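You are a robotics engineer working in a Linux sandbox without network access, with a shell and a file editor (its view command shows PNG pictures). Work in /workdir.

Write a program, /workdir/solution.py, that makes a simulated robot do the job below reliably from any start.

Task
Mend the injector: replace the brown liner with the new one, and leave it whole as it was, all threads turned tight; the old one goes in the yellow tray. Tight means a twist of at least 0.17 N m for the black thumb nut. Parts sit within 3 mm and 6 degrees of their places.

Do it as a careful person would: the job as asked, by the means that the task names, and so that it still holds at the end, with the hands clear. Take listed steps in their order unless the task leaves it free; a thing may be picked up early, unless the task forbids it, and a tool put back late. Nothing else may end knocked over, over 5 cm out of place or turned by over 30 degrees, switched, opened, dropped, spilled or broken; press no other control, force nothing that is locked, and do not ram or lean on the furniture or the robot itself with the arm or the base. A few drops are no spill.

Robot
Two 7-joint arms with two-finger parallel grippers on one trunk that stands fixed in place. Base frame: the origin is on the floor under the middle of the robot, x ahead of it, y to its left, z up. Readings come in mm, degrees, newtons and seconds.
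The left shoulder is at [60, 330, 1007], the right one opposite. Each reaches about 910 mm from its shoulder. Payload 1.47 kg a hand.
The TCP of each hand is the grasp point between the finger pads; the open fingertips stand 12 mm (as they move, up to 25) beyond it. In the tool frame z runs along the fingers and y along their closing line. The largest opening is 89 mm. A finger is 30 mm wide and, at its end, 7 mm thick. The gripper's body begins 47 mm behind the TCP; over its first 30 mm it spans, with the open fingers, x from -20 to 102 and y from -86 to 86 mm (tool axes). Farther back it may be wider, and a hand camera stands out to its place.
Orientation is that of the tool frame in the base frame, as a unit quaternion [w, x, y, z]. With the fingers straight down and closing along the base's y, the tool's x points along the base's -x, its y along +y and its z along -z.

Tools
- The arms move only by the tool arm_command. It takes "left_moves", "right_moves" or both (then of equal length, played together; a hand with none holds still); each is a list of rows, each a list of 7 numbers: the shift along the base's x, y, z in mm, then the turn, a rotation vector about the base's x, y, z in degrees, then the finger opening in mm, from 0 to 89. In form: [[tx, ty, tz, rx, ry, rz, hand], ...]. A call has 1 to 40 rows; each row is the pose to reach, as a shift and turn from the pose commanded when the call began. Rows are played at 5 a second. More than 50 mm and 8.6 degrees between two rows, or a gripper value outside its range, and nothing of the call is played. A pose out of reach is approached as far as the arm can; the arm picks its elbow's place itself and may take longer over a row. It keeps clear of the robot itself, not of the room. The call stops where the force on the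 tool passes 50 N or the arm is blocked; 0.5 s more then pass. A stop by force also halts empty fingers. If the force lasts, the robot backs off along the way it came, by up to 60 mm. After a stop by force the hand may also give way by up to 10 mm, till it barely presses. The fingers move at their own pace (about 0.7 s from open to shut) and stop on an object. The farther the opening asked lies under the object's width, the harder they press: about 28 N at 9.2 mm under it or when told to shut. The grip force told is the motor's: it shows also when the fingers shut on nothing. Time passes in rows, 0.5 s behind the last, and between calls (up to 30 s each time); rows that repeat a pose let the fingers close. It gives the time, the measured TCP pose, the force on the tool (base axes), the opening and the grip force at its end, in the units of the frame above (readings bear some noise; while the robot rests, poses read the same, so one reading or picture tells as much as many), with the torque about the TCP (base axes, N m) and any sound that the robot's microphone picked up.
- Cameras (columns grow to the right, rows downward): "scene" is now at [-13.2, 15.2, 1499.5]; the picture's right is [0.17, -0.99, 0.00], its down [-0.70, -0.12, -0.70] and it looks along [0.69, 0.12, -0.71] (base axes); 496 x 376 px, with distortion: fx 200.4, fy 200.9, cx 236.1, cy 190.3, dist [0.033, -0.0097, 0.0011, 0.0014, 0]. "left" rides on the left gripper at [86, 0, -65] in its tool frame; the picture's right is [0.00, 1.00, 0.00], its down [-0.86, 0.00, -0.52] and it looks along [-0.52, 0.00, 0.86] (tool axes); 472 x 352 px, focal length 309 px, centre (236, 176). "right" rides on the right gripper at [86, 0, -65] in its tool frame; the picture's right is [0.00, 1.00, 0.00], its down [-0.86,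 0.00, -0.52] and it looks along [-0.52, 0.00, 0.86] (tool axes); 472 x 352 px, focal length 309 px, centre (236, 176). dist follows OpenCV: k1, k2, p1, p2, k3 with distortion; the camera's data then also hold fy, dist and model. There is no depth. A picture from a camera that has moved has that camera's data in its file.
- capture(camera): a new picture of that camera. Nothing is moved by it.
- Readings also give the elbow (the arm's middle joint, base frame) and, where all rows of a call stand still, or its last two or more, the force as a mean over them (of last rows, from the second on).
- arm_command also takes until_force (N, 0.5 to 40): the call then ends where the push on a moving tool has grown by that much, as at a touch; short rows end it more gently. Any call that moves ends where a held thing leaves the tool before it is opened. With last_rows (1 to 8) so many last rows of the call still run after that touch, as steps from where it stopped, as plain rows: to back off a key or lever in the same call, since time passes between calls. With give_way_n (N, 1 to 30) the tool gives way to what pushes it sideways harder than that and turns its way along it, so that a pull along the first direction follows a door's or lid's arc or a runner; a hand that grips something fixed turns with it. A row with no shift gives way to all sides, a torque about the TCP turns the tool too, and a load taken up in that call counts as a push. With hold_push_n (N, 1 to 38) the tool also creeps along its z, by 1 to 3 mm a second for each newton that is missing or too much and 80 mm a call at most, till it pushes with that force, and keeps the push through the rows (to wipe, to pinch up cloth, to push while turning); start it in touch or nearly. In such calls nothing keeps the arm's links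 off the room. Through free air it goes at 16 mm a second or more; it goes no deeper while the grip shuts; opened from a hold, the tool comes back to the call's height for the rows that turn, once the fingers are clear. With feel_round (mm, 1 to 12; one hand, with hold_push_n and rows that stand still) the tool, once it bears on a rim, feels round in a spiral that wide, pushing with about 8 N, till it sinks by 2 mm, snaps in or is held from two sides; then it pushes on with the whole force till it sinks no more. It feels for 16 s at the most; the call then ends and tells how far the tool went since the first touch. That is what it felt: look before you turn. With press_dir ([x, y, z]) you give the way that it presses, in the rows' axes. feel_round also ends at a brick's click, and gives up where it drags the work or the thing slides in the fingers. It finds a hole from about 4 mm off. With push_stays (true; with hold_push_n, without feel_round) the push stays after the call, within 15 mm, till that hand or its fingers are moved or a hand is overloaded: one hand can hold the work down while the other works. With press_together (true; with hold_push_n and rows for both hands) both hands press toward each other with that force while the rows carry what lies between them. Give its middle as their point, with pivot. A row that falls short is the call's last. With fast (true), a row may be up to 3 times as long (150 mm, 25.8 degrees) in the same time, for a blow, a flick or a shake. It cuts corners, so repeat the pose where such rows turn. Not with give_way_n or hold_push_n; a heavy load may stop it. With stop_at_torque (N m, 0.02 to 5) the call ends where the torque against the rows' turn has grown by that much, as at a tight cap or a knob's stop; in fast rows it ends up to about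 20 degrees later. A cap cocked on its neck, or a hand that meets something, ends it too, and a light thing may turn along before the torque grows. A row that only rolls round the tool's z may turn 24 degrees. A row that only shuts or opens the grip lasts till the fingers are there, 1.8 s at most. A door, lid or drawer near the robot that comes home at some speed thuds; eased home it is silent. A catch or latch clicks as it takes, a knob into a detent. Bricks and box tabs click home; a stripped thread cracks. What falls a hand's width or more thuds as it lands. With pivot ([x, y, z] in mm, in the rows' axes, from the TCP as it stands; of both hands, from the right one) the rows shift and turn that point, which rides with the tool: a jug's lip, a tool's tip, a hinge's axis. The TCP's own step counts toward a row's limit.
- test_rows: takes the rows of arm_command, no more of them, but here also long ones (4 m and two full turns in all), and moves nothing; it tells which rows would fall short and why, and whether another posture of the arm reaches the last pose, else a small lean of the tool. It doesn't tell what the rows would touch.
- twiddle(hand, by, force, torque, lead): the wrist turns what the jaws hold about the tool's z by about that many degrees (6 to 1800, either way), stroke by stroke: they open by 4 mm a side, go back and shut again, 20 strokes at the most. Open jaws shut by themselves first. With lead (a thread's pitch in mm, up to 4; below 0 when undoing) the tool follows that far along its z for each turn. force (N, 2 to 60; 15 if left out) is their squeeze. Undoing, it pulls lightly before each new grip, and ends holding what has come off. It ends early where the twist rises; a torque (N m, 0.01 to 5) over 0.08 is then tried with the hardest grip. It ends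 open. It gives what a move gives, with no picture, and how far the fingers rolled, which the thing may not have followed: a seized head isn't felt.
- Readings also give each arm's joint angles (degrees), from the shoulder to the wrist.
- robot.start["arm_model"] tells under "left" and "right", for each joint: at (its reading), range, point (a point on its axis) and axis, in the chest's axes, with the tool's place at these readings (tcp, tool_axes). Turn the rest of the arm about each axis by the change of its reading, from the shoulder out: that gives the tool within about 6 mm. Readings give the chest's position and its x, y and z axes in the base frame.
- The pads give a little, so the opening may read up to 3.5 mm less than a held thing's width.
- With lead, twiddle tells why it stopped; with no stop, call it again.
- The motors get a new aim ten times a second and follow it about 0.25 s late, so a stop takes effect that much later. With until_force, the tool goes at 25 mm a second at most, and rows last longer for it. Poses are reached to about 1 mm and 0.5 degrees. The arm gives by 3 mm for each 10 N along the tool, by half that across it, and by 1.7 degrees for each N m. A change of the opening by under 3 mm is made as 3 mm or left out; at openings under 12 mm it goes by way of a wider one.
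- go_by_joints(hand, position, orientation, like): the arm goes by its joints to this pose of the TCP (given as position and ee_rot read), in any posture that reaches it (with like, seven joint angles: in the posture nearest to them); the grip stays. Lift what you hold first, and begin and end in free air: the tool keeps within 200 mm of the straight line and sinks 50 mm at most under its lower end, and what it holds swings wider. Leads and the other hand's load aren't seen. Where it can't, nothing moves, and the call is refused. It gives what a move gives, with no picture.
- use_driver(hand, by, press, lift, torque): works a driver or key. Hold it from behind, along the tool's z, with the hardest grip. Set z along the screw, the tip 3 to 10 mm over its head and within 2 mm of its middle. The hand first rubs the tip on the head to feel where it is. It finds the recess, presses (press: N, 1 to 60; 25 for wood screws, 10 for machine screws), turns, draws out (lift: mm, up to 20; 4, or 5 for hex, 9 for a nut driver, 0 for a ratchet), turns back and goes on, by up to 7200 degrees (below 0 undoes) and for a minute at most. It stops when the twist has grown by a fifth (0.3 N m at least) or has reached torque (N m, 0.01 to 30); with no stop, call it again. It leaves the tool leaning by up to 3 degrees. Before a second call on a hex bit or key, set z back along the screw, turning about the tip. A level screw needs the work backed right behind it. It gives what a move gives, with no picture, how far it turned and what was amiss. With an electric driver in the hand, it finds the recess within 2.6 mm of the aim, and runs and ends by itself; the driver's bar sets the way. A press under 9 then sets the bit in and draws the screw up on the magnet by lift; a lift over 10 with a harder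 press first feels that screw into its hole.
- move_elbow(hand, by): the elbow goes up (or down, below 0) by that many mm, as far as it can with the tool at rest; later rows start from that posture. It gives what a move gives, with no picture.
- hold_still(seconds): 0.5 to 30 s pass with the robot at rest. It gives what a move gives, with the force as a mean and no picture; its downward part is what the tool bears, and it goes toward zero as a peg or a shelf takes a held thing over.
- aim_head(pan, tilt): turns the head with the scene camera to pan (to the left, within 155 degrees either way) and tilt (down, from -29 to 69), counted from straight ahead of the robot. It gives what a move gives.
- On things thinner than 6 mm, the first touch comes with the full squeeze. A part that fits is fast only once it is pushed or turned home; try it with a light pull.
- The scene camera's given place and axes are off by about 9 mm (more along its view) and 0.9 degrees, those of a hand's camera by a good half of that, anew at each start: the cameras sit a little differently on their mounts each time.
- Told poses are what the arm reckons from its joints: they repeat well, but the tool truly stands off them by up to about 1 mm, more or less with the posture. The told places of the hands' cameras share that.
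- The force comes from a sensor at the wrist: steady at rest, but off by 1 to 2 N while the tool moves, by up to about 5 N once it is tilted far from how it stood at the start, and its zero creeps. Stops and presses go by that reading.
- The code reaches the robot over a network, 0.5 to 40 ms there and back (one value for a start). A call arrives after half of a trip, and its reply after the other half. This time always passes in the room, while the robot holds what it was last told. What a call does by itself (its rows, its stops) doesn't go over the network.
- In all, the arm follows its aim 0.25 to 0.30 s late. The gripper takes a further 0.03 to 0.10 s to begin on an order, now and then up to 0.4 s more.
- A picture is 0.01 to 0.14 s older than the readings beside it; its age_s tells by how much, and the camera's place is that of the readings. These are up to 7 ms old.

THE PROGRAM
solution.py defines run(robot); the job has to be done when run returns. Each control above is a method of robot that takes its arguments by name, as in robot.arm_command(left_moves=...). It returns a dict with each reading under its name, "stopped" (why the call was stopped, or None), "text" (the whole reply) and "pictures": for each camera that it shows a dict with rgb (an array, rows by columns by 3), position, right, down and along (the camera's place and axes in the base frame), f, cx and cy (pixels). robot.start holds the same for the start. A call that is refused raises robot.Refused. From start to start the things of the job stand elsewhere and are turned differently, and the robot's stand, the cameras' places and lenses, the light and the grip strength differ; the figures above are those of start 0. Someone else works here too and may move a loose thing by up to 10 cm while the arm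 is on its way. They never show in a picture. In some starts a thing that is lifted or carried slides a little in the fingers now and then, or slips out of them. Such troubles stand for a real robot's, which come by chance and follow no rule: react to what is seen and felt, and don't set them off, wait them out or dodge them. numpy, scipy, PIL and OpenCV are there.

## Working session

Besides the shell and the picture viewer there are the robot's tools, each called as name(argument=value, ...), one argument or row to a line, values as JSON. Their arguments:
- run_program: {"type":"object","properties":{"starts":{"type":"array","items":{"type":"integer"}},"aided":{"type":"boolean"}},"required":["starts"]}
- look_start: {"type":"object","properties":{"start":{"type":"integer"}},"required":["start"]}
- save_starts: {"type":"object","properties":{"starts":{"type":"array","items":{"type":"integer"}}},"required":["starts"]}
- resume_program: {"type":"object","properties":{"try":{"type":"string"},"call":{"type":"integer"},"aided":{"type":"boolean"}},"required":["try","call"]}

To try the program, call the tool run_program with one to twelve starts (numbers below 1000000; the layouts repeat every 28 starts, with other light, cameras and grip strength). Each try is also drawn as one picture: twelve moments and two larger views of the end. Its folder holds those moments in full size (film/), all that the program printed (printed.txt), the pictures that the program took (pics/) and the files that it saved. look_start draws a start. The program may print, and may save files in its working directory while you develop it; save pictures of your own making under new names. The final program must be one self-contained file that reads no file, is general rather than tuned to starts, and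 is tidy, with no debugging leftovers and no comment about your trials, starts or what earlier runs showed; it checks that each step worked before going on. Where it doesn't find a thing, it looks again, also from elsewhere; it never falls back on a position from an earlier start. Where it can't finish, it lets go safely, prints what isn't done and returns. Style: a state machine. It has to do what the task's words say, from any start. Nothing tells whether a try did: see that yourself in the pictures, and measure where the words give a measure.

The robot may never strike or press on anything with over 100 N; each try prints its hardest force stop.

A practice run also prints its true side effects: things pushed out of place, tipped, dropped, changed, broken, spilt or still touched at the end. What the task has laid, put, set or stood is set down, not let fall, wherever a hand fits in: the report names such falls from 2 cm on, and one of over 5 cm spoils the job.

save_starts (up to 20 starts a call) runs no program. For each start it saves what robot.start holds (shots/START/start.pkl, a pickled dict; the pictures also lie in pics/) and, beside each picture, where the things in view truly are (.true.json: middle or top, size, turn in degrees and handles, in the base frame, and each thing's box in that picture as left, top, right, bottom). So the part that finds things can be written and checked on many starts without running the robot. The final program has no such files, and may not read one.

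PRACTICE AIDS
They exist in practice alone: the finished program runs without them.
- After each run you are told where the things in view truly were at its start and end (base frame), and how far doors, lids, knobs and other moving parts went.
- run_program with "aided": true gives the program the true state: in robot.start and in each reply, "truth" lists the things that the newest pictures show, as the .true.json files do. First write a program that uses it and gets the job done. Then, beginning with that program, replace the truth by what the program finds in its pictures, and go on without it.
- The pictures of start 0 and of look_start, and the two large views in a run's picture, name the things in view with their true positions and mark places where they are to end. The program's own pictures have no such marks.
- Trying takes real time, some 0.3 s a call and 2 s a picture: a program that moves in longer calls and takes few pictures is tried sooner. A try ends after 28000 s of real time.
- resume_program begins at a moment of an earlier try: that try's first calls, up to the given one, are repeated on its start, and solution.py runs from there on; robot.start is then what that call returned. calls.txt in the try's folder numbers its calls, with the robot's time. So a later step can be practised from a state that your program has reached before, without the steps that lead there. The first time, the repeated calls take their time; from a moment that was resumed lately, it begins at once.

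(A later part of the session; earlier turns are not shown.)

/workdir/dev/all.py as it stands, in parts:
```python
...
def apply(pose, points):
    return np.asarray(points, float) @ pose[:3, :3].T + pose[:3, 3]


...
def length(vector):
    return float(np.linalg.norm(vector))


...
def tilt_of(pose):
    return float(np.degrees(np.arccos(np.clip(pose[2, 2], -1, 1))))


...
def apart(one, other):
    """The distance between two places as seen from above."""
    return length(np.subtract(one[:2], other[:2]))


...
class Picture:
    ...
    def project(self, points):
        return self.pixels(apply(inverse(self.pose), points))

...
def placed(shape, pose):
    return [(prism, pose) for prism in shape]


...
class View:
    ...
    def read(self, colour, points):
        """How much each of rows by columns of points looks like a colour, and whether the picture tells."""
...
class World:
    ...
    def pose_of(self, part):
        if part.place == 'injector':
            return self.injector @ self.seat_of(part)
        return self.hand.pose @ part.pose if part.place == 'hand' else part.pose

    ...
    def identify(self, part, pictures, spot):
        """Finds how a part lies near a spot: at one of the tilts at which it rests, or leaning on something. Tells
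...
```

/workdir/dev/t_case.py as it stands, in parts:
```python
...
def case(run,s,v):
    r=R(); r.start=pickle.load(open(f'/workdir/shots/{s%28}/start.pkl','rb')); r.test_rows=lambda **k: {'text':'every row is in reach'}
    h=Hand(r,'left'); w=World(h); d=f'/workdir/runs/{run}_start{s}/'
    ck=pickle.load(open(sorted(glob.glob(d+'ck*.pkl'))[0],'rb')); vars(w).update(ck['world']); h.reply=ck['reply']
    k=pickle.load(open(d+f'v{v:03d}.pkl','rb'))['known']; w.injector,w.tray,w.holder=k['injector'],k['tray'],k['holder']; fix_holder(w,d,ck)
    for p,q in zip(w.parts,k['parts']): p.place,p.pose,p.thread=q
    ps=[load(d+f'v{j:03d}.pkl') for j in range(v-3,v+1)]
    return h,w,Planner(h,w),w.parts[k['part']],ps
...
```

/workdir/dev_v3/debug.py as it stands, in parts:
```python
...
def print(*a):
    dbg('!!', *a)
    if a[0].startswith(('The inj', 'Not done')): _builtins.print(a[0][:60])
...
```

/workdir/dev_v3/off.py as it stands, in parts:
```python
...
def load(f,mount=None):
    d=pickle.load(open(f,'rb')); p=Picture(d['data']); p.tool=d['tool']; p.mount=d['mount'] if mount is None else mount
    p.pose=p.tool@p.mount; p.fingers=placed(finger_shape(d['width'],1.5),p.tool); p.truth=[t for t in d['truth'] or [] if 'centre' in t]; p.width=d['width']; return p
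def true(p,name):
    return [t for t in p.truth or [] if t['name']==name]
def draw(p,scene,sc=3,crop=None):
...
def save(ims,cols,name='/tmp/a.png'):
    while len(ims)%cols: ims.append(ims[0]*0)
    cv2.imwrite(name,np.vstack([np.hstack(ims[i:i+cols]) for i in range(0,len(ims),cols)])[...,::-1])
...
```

View /tmp/a.png

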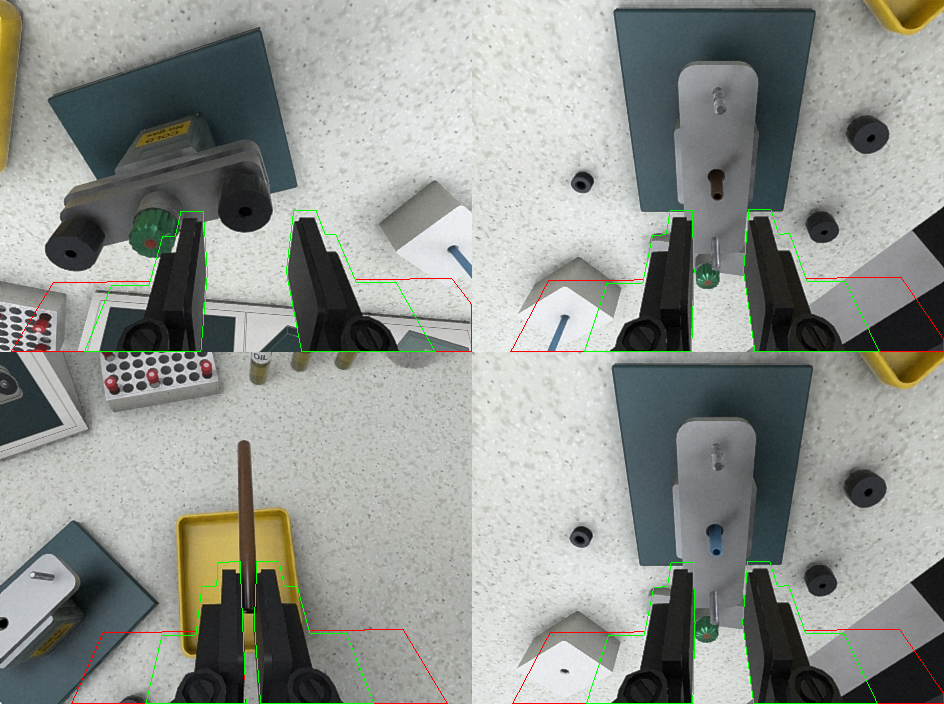

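```bash
cd /workdir/dev; cat > t_false.py <<'E'
exec(open('/workdir/dev/t_case.py').read().split("if __name__=='__main__':\n  for a")[0])
ims=[]
for a in sys.argv[1:]:
    run,s,v,xyz=a.split(':'); h,w,pl,part,ps=case(run,int(s),int(v)); spot=np.array(eval(xyz),float)
    near={(t['name'],tuple(t['centre']),t['tilt']) for p in ps for t in p.truth if apart(t['centre'],spot)<50}
    print(a,part.name,near,[(q.name[4:10],q.place,w.pose_of(q)[:3,3].round()) for q in w.parts if q.place!='injector'])
    ok=w.identify(part,ps,spot); print('   ',ok,apply(part.pose,part.middle),round(tilt_of(part.pose)))
    for p in ps:
        c=np.clip(p.project(spot),0,[471,351]); x,y=int(c[0]),int(c[1])
        im=draw(p,placed(part.shape,part.pose) if ok else [],2)
        ims.append(np.pad(im,((120,120),(120,120),(0,0)))[2*y:2*y+240,2*x:2*x+240])
save(ims,4)
E
python3 t_false.py 031:4:82:533,235,767 031:17:74:627,175,765 031:3:68:485,234,766 031:19:84:423,93,759 031:10:138:432,30,760; grep -n "v12[0-9]\|v13[0-8]" ../runs/031_start10/log.txt | grep -v "choice\|fit \|test\|speck" | grep -v "thumb nut lost" | cut -c1-150 | head -30
```

```text
031:4:82:533,235,767 the seal ring {('injector head', (531.0, 229.0, 768.0), 0)} [('first ', 'bench', array([540., -21., 750.])), ('second', 'bench', array([510.,  30., 750.])), ('head', 'bench', array([531., 230., 750.])), ('seal r', 'lost', array([688.,   2., 750.])), ('new li', 'holder', array([614., 278., 754.]))]
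    True [533.28 235.39 766.05] 90
031:17:74:627,175,765 the seal ring {('injector head', (630.0, 180.0, 768.0), 0)} [('first ', 'bench', array([549., -10., 750.])), ('second', 'bench', array([610.,  20., 750.])), ('head', 'bench', array([631., 180., 750.])), ('seal r', 'lost', array([545., 192., 762.])), ('new li', 'holder', array([622., 356., 754.]))]
    True [625.82 174.27 766.71] 90
031:3:68:485,234,766 the second thumb nut set() [('first ', 'bench', array([671.,  89., 750.])), ('second', 'lost', array([645., 122., 876.])), ('new li', 'holder', array([682., 312., 754.]))]
    False [645.21 121.55 885.9 ] 0
031:19:84:423,93,759 the second thumb nut set() [('first ', 'bench', array([630., 160., 750.])), ('second', 'lost', array([922., 187., 753.])), ('new li', 'holder', array([634., 268., 754.]))]
    True [423.56  92.92 759.85] 180
031:10:138:432,30,760 the second thumb nut {('black thumb nut', (432.0, 30.0, 760.0), 0)} [('second', 'lost', array([490., -20., 750.])), ('brown ', 'tray', array([ 634., -147.,  760.]))]
    True [432.43  30.07 759.52] 0
607:[601 1232s v120] found the second thumb nut astray [458.   31.7 761.5] 49.0 -59.34
609:[601 1232s v120] == take the second thumb nut
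611:[608 1255s v120] held [-5.4  0.2 23.2] 24.2 -49.0 False
612:[609 1256s v120] == park the second thumb nut
616:[615 1271s v120] short 9.16
617:[618 1275s v120] == search the second thumb nut
618:[628 1289s v124] the injector [0. 0. 0.] -0.14 0.98 900
619:[628 1289s v124] the injector [0. 0. 0.] -0.14 0.98 900
620:[628 1289s v124] the injector [0.4 0.3 0. ] 89.74 0.36 373
621:[628 1289s v124] the tray [-0.  -0.5  0. ] -0.35 0.84 418
622:[628 1289s v124] the tray [-0.1 -0.5  0. ] -0.33 0.84 418
623:[628 1289s v124] the tray [ -1.6 -10.3   0. ] 89.97 0.47 229
624:[628 1289s v124] again rod 0.24 [628. -14. 750.]
643:[636 1301s v128] found the second thumb nut bench [490.3 -20.  760. ] 0.0 0.0
645:[636 1301s v128] == take the second thumb nut
646:[641 1314s v130] the second thumb nut bench [ 0.2  0.  -0.  -0.  -0.   0. ] 0.99 131
648:[645 1325s v130] !! take: the fingers shut to 14.0 mm instead of 24.4
649:[645 1325s v130] == recover the second thumb nut
650:[647 1328s v130] == search the second thumb nut
651:[657 1338s v134] the injector [-0. -0.  0.] 0.02 0.98 902
652:[657 1338s v134] the injector [-0. -0.  0.] 0.02 0.98 902
653:[657 1338s v134] the injector [0.5 0.4 0. ] 89.07 0.35 364
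654:[657 1338s v134] the tray [ 0.8 -0.4  0. ] 0.14 0.9 445
655:[657 1338s v134] the tray [ 0.8 -0.3  0. ] 0.11 0.89 442
656:[657 1338s v134] the tray [ -2.2 -10.    0. ] -89.71 0.49 240
657:[657 1338s v134] again rod 0.24 [626. -14. 750.]
676:[665 1350s v138] found the second thumb nut bench [432.4  30.1 760. ] 0.0 0.0
678:[665 1350s v138] == take the second thumb nut
```

View /tmp/a.png

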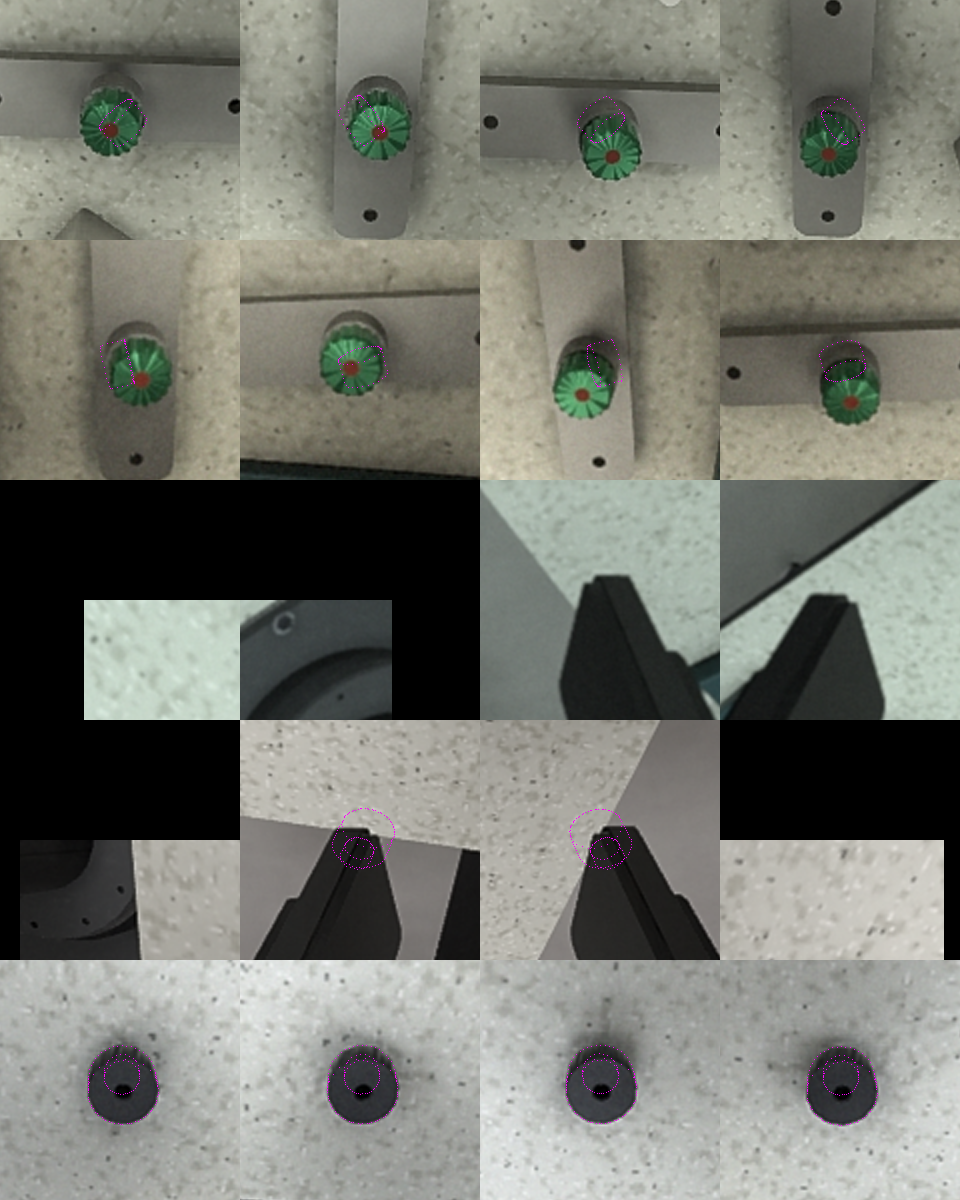

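```bash
cd /workdir/dev; for s in 19 3; do grep "speck\|found\|!!" ../runs/031_start$s/log.txt | head -24 | cut -c1-110; python3 - <<E
exec(open('/workdir/dev/off.py').read())
d='/workdir/runs/031_start$s/'; ck=pickle.load(open(sorted(glob.glob(d+'ck*.pkl'))[0],'rb')); print('back',ck['world']['back'],ck['world']['injector'][:3,3])
last=None
for k in range(12,70):
    p=load(d+f'v{k:03d}.pkl'); now=[(t['centre'],t['tilt']) for t in true(p,'black thumb nut')]
    if now!=last and k<30 or len(now)==2: print(k,p.tool[:3,3].round(),now)
    last=now
E
done
```

```text
[96 213s v12] !! park: it slipped out of the fingers
[107 224s v16] speck [832.  68. 774.] 0.27 -0.29
[115 240s v20] speck [862.  86. 804.] 0.55 -0.35
[115 240s v20] found the second thumb nut astray [861.7  39.8 764.3] 90.0 82.11
[124 257s v24] speck [830. 244. 782.] 0.4 -0.38
[132 272s v28] speck [842. 262. 774.] 0.25 -0.22
[132 272s v28] speck [832. 114. 804.] 0.28 -0.31
[140 288s v32] speck [864. 164. 804.] 0.55 -0.59
[140 288s v32] found the second thumb nut astray [922.3 186.7 763. ] 0.0 45.47
[140 288s v32] speck [830. 170. 774.] 0.25 -0.33
[148 303s v36] speck [860. 166. 804.] 0.45 -0.3
[157 320s v40] speck [566.  22. 852.] 0.45 -0.05
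[165 333s v44] speck [568.  26. 839.] 0.25 -0.04
[174 353s v48] speck [574.  56. 845.] 0.53 -0.08
[182 366s v52] speck [578.  54. 839.] 0.33 -0.04
[182 366s v52] speck [676. 528. 782.] 0.85 -0.56
[190 385s v56] speck [796. 552. 782.] 0.69 -1.22
[190 385s v56] speck [832. 258. 782.] 0.43 -0.39
[190 385s v56] speck [832. 138. 774.] 0.32 -0.32
[200 407s v60] speck [570.  106.  802.5] 0.7 -0.13
[208 419s v64] speck [580.  56. 839.] 0.29 -0.51
[208 419s v64] speck [630. 116. 759.] 0.31 -0.16
[216 437s v68] speck [602.   54.  784.5] 0.27 -0.68
[216 437s v68] speck [528. 126. 759.] 0.28 -0.15
back 822.0 [575.29  39.93 750.  ]
12 [569.  -5. 901.] [([630.0, 160.0, 760.0], 0), ([570.0, -5.0, 846.0], 0)]
13 [559. -24. 989.] [([630.0, 160.0, 760.0], 0), ([548.0, -348.0, 10.0], 180)]
14 [559. -24. 990.] [([630.0, 160.0, 760.0], 0), ([548.0, -348.0, 10.0], 180)]
15 [559. -24. 990.] [([630.0, 160.0, 760.0], 0), ([548.0, -348.0, 10.0], 180)]
16 [559. -24. 990.] [([630.0, 160.0, 760.0], 0), ([548.0, -348.0, 10.0], 180)]
17 [704.  87. 903.] [([630.0, 160.0, 760.0], 0), ([548.0, -348.0, 10.0], 180)]
18 [704.  88. 902.] [([630.0, 160.0, 760.0], 0), ([548.0, -348.0, 10.0], 180)]
19 [705.  88. 902.] [([630.0, 160.0, 760.0], 0), ([548.0, -348.0, 10.0], 180)]
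20 [705.  88. 902.] [([630.0, 160.0, 760.0], 0), ([548.0, -348.0, 10.0], 180)]
21 [575.  39. 990.] [([630.0, 160.0, 760.0], 0), ([548.0, -348.0, 10.0], 180)]
22 [575.  39. 990.] [([630.0, 160.0, 760.0], 0), ([548.0, -348.0, 10.0], 180)]
23 [575.  40. 989.] [([630.0, 160.0, 760.0], 0), ([548.0, -348.0, 10.0], 180)]
24 [575.  40. 990.] [([630.0, 160.0, 760.0], 0), ([548.0, -348.0, 10.0], 180)]
25 [743. 246. 902.] [([630.0, 160.0, 760.0], 0), ([548.0, -348.0, 10.0], 180)]
26 [743. 245. 902.] [([630.0, 160.0, 760.0], 0), ([548.0, -348.0, 10.0], 180)]
27 [743. 246. 902.] [([630.0, 160.0, 760.0], 0), ([548.0, -348.0, 10.0], 180)]
28 [743. 246. 902.] [([630.0, 160.0, 760.0], 0), ([548.0, -348.0, 10.0], 180)]
29 [718. 126. 903.] [([630.0, 160.0, 760.0], 0), ([548.0, -348.0, 10.0], 180)]
30 [718. 127. 903.] [([630.0, 160.0, 760.0], 0), ([548.0, -348.0, 10.0], 180)]
31 [718. 127. 903.] [([630.0, 160.0, 760.0], 0), ([548.0, -348.0, 10.0], 180)]
32 [718. 126. 903.] [([630.0, 160.0, 760.0], 0), ([548.0, -348.0, 10.0], 180)]
33 [730. 176. 902.] [([630.0, 160.0, 760.0], 0), ([548.0, -348.0, 10.0], 180)]
34 [731. 177. 902.] [([630.0, 160.0, 760.0], 0), ([548.0, -348.0, 10.0], 180)]
35 [731. 176. 902.] [([630.0, 160.0, 760.0], 0), ([548.0, -348.0, 10.0], 180)]
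36 [730. 176. 902.] [([630.0, 160.0, 760.0], 0), ([548.0, -348.0, 10.0], 180)]
37 [ 500. -163.  989.] [([630.0, 160.0, 760.0], 0), ([548.0, -348.0, 10.0], 180)]
38 [ 500. -163.  990.] [([630.0, 160.0, 760.0], 0), ([548.0, -348.0, 10.0], 180)]
39 [ 500. -163.  990.] [([630.0, 160.0, 760.0], 0), ([548.0, -348.0, 10.0], 180)]
40 [ 500. -163.  990.] [([630.0, 160.0, 760.0], 0), ([548.0, -348.0, 10.0], 180)]
41 [565.  22. 922.] [([630.0, 160.0, 760.0], 0), ([548.0, -348.0, 10.0], 180)]
42 [566.  22. 922.] [([630.0, 160.0, 760.0], 0), ([548.0, -348.0, 10.0], 180)]
43 [565.  21. 922.] [([630.0, 160.0, 760.0], 0), ([548.0, -348.0, 10.0], 180)]
44 [566.  22. 922.] [([630.0, 160.0, 760.0], 0), ([548.0, -348.0, 10.0], 180)]
45 [515. 260. 990.] [([630.0, 160.0, 760.0], 0), ([548.0, -348.0, 10.0], 180)]
46 [515. 260. 989.] [([630.0, 160.0, 760.0], 0), ([548.0, -348.0, 10.0], 180)]
47 [515. 260. 990.] [([630.0, 160.0, 760.0], 0), ([548.0, -348.0, 10.0], 180)]
48 [515. 260. 990.] [([630.0, 160.0, 760.0], 0), ([548.0, -348.0, 10.0], 180)]
49 [574.  55. 915.] [([630.0, 160.0, 760.0], 0), ([548.0, -348.0, 10.0], 180)]
50 [574.  56. 915.] [([630.0, 160.0, 760.0], 0), ([548.0, -348.0, 10.0], 180)]
51 [574.  56. 915.] [([630.0, 160.0, 760.0], 0), ([548.0, -348.0, 10.0], 180)]
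52 [574.  56. 915.] [([630.0, 160.0, 760.0], 0), ([548.0, -348.0, 10.0], 180)]
53 [676. 528. 902.] [([630.0, 160.0, 760.0], 0), ([548.0, -348.0, 10.0], 180)]
54 [676. 528. 901.] [([630.0, 160.0, 760.0], 0), ([548.0, -348.0, 10.0], 180)]
55 [676. 528. 902.] [([630.0, 160.0, 760.0], 0), ([548.0, -348.0, 10.0], 180)]
56 [676. 528. 901.] [([630.0, 160.0, 760.0], 0), ([548.0, -348.0, 10.0], 180)]
57 [515. 460. 990.] [([630.0, 160.0, 760.0], 0), ([548.0, -348.0, 10.0], 180)]
58 [515. 460. 990.] [([630.0, 160.0, 760.0], 0), ([548.0, -348.0, 10.0], 180)]
59 [515. 460. 990.] [([630.0, 160.0, 760.0], 0), ([548.0, -348.0, 10.0], 180)]
60 [515. 460. 990.] [([630.0, 160.0, 760.0], 0), ([548.0, -348.0, 10.0], 180)]
61 [570. 106. 902.] [([630.0, 160.0, 760.0], 0), ([548.0, -348.0, 10.0], 180)]
62 [570. 106. 902.] [([630.0, 160.0, 760.0], 0), ([548.0, -348.0, 10.0], 180)]
63 [571. 107. 903.] [([630.0, 160.0, 760.0], 0), ([548.0, -348.0, 10.0], 180)]
64 [570. 107. 902.] [([630.0, 160.0, 760.0], 0), ([548.0, -348.0, 10.0], 180)]
65 [630. 115. 902.] [([630.0, 160.0, 760.0], 0), ([548.0, -348.0, 10.0], 180)]
66 [630. 115. 902.] [([630.0, 160.0, 760.0], 0), ([548.0, -348.0, 10.0], 180)]
67 [630. 115. 902.] [([630.0, 160.0, 760.0], 0), ([548.0, -348.0, 10.0], 180)]
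68 [630. 115. 902.] [([630.0, 160.0, 760.0], 0), ([548.0, -348.0, 10.0], 180)]
69 [528. 126. 902.] [([630.0, 160.0, 760.0], 0), ([548.0, -348.0, 10.0], 180)]
[96 222s v12] !! park: it slipped out of the fingers
[107 234s v16] speck [674. 256. 766.] 0.74 -0.14
[115 249s v20] speck [674. 256. 753.] 0.81 -0.0
[115 249s v20] speck [578.  92. 839.] 0.28 -0.07
[123 265s v24] speck [578.  92. 839.] 0.35 -0.0
[123 265s v24] speck [470.  88. 759.] 0.27 -0.18
[131 288s v28] speck [398. -10. 804.] 0.47 -1.22
[131 288s v28] speck [854. 290. 804.] 0.27 -0.27
[140 304s v32] speck [664. 254. 782.] 0.89 -0.13
[140 304s v32] speck [558.  68. 839.] 0.3 -0.1
[148 317s v36] speck [558.  68. 839.] 0.34 -0.0
[157 338s v40] speck [666. 246. 774.] 0.94 -0.13
[157 338s v40] speck [648. 196. 804.] 0.87 -0.07
[165 352s v44] speck [674. 256. 759.] 0.74 -0.65
[165 352s v44] speck [634. 150. 832.] 0.8 -0.03
[173 365s v48] speck [582.  98. 829.] 0.37 -0.74
[173 365s v48] speck [614.  108.  856.5] 0.7 -0.03
[182 384s v52] speck [674. 256. 759.] 0.74 -0.14
[182 384s v52] speck [566.  96. 845.] 0.52 -0.08
[182 384s v52] speck [696. 578. 766.] 0.83 -0.46
[190 397s v56] speck [810. 608. 804.] 0.67 -1.18
[190 397s v56] speck [662. 536. 804.] 0.71 -0.41
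[194 407s v56] !! search: a pose is out of reach
[204 416s v56] !! search: a pose is out of reach
back 844.0 [565.87  80.02 750.  ]
12 [571.  36. 902.] [([671.0, 91.0, 760.0], 0), ([572.0, 36.0, 846.0], 0)]
13 [645. 122. 990.] [([672.0, 90.0, 760.0], 0), ([677.0, 261.0, 763.0], 90)]
14 [645. 121. 989.] [([672.0, 90.0, 760.0], 0), ([677.0, 261.0, 763.0], 90)]
15 [645. 122. 990.] [([672.0, 90.0, 760.0], 0), ([677.0, 261.0, 763.0], 90)]
16 [645. 122. 990.] [([672.0, 90.0, 760.0], 0), ([677.0, 261.0, 763.0], 90)]
17 [674. 256. 902.] [([672.0, 90.0, 760.0], 0), ([677.0, 261.0, 763.0], 90)]
18 [675. 255. 902.] [([672.0, 90.0, 760.0], 0), ([677.0, 261.0, 763.0], 90)]
19 [675. 256. 902.] [([672.0, 90.0, 760.0], 0), ([677.0, 261.0, 763.0], 90)]
20 [674. 256. 902.] [([672.0, 90.0, 760.0], 0), ([677.0, 261.0, 763.0], 90)]
21 [578.  92. 909.] [([672.0, 90.0, 760.0], 0), ([677.0, 261.0, 763.0], 90)]
22 [578.  92. 909.] [([672.0, 90.0, 760.0], 0), ([677.0, 261.0, 763.0], 90)]
23 [578.  91. 909.] [([672.0, 90.0, 760.0], 0), ([677.0, 261.0, 763.0], 90)]
24 [578.  92. 909.] [([672.0, 90.0, 760.0], 0), ([677.0, 261.0, 763.0], 90)]
25 [469.  88. 902.] [([672.0, 90.0, 760.0], 0), ([677.0, 261.0, 763.0], 90)]
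26 [470.  88. 902.] [([672.0, 90.0, 760.0], 0), ([677.0, 261.0, 763.0], 90)]
27 [470.  89. 902.] [([672.0, 90.0, 760.0], 0), ([677.0, 261.0, 763.0], 90)]
28 [470.  89. 902.] [([672.0, 90.0, 760.0], 0), ([677.0, 261.0, 763.0], 90)]
29 [567.  81. 990.] [([672.0, 90.0, 760.0], 0), ([677.0, 261.0, 763.0], 90)]
30 [566.  81. 990.] [([672.0, 90.0, 760.0], 0), ([677.0, 261.0, 763.0], 90)]
31 [566.  81. 990.] [([672.0, 90.0, 760.0], 0), ([677.0, 261.0, 763.0], 90)]
32 [566.  81. 990.] [([672.0, 90.0, 760.0], 0), ([677.0, 261.0, 763.0], 90)]
33 [558.  68. 908.] [([672.0, 90.0, 760.0], 0), ([677.0, 261.0, 763.0], 90)]
34 [558.  68. 909.] [([672.0, 90.0, 760.0], 0), ([677.0, 261.0, 763.0], 90)]
35 [558.  68. 909.] [([672.0, 90.0, 760.0], 0), ([677.0, 261.0, 763.0], 90)]
36 [558.  68. 909.] [([672.0, 90.0, 760.0], 0), ([677.0, 261.0, 763.0], 90)]
37 [ 506. -140.  990.] [([672.0, 90.0, 760.0], 0), ([677.0, 261.0, 763.0], 90)]
38 [ 506. -140.  989.] [([672.0, 90.0, 760.0], 0), ([677.0, 261.0, 763.0], 90)]
39 [ 506. -140.  990.] [([672.0, 90.0, 760.0], 0), ([677.0, 261.0, 763.0], 90)]
40 [ 506. -140.  990.] [([672.0, 90.0, 760.0], 0), ([677.0, 261.0, 763.0], 90)]
41 [647. 197. 902.] [([672.0, 90.0, 760.0], 0), ([677.0, 261.0, 763.0], 90)]
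42 [648. 196. 902.] [([672.0, 90.0, 760.0], 0), ([677.0, 261.0, 763.0], 90)]
43 [648. 196. 902.] [([672.0, 90.0, 760.0], 0), ([677.0, 261.0, 763.0], 90)]
44 [647. 196. 902.] [([672.0, 90.0, 760.0], 0), ([677.0, 261.0, 763.0], 90)]
45 [634. 150. 902.] [([672.0, 90.0, 760.0], 0), ([677.0, 261.0, 763.0], 90)]
46 [634. 150. 902.] [([672.0, 90.0, 760.0], 0), ([677.0, 261.0, 763.0], 90)]
47 [634. 150. 902.] [([672.0, 90.0, 760.0], 0), ([677.0, 261.0, 763.0], 90)]
48 [634. 151. 902.] [([672.0, 90.0, 760.0], 0), ([677.0, 261.0, 763.0], 90)]
49 [506. 300. 990.] [([672.0, 90.0, 760.0], 0), ([677.0, 261.0, 763.0], 90)]
50 [506. 301. 989.] [([672.0, 90.0, 760.0], 0), ([677.0, 261.0, 763.0], 90)]
51 [506. 301. 989.] [([672.0, 90.0, 760.0], 0), ([677.0, 261.0, 763.0], 90)]
52 [506. 300. 989.] [([672.0, 90.0, 760.0], 0), ([677.0, 261.0, 763.0], 90)]
53 [696. 578. 902.] [([672.0, 90.0, 760.0], 0), ([677.0, 261.0, 763.0], 90)]
54 [696. 578. 902.] [([672.0, 90.0, 760.0], 0), ([677.0, 261.0, 763.0], 90)]
55 [696. 578. 902.] [([672.0, 90.0, 760.0], 0), ([677.0, 261.0, 763.0], 90)]
56 [696. 578. 902.] [([672.0, 90.0, 760.0], 0), ([677.0, 261.0, 763.0], 90)]
57 [677. 569. 989.] [([672.0, 90.0, 760.0], 0), ([677.0, 261.0, 763.0], 90)]
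58 [676. 569. 989.] [([672.0, 90.0, 760.0], 0), ([677.0, 261.0, 763.0], 90)]
59 [677. 568. 989.] [([672.0, 90.0, 760.0], 0), ([677.0, 261.0, 763.0], 90)]
60 [677. 569. 989.] [([672.0, 90.0, 760.0], 0), ([677.0, 261.0, 763.0], 90)]
61 [499. 512. 902.] [([672.0, 90.0, 760.0], 0), ([677.0, 261.0, 763.0], 90)]
62 [500. 512. 903.] [([672.0, 90.0, 760.0], 0), ([677.0, 261.0, 763.0], 90)]
63 [500. 512. 903.] [([672.0, 90.0, 760.0], 0), ([677.0, 261.0, 763.0], 90)]
64 [500. 512. 902.] [([672.0, 90.0, 760.0], 0), ([677.0, 261.0, 763.0], 90)]
65 [469. 392. 902.] [([672.0, 90.0, 760.0], 0), ([677.0, 261.0, 763.0], 90)]
66 [470. 391. 902.] [([672.0, 90.0, 760.0], 0), ([677.0, 261.0, 763.0], 90)]
67 [470. 392. 902.] [([672.0, 90.0, 760.0], 0), ([677.0, 261.0, 763.0], 90)]
68 [470. 392. 902.] [([672.0, 90.0, 760.0], 0), ([677.0, 261.0, 763.0], 90)]
69 [476. 245. 989.] [([672.0, 90.0, 760.0], 0), ([677.0, 261.0, 763.0], 90)]
```

```bash
cd /workdir/dev; python3 - <<'E'
exec(open('/workdir/dev/off.py').read())
import re
N={'first thumb nut':'black thumb nut','second thumb nut':'black thumb nut','head':'injector head','seal ring':'graphite seal ring','brown liner':'brown liner','new liner':'new liner'}
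from collections import defaultdict
res=defaultdict(list)
for d in sorted(glob.glob('/workdir/runs/0[123][0-9]_start*/')):
    if not any(r in d for r in ('031','024','018','023')): continue
    try: L=open(d+'log.txt').read().split('\n')
    except: continue
    fits=[]; seen=set()
    for i,l in enumerate(L):
        m=re.match(r'\[(\d+) \d+s v(\d+)\] fit (\S+) (\S+) (\S+) (\S+)',l)
        if m:
            c=L[i-1].split()[-1]
            if fits and fits[-1][0]!=m[2]: fits=[]
            fits.append((m[2],float(m[4])-0.04*max(abs(float(m[5]))-1.5,0),int(c)))
        m=re.match(r'\[(\d+) \d+s v(\d+)\] found the (.*?) (astray|bench) \[(.*?)\]',l)
        if m and fits:
            pos=np.array(m[5].split(),float); key=tuple((pos/6).round())
            if key in seen: continue
            seen.add(key)
            try: ts=[t for k in range(4) for t in true(load(d+f'v{int(m[2])-k:03d}.pkl'),N[m[3]])]
            except Exception: continue
            if not any(load(d+f'v{int(m[2]):03d}.pkl').truth): continue
            ok=any(length(pos-t['centre'])<12 for t in ts)
            res[N[m[3]],ok].append(max(fits,key=lambda f:f[1])[2])
for k,v in sorted(res.items()): print(k,sorted(v)[:25],len(v))
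E
```

```text
('black thumb nut', False) [9, 10, 11, 17, 18, 22, 24, 24, 24, 25, 25, 26, 26, 28, 28, 29, 29, 31, 34, 40, 52, 55, 58, 64, 66] 25
('black thumb nut', True) [108, 118, 128, 151, 162, 191, 192, 244, 252, 252, 252, 253, 254, 257, 257, 257, 257, 258, 259, 259, 259, 260, 260, 261, 262] 57
('brown liner', True) [361, 413, 417, 418, 461, 463, 464, 464] 8
('graphite seal ring', False) [10, 11, 12, 17] 4
('graphite seal ring', True) [86, 87, 98, 112, 128, 136, 136, 136, 136, 136, 136, 136, 136, 136, 136] 15
('injector head', False) [13, 33] 2
('injector head', True) [433, 462, 485, 489, 493, 496, 511, 515, 522, 525, 525, 544, 546, 549, 552, 558, 558, 559, 561, 563, 566, 569, 578, 579, 580] 67
('new liner', True) [285, 298, 446] 3
```

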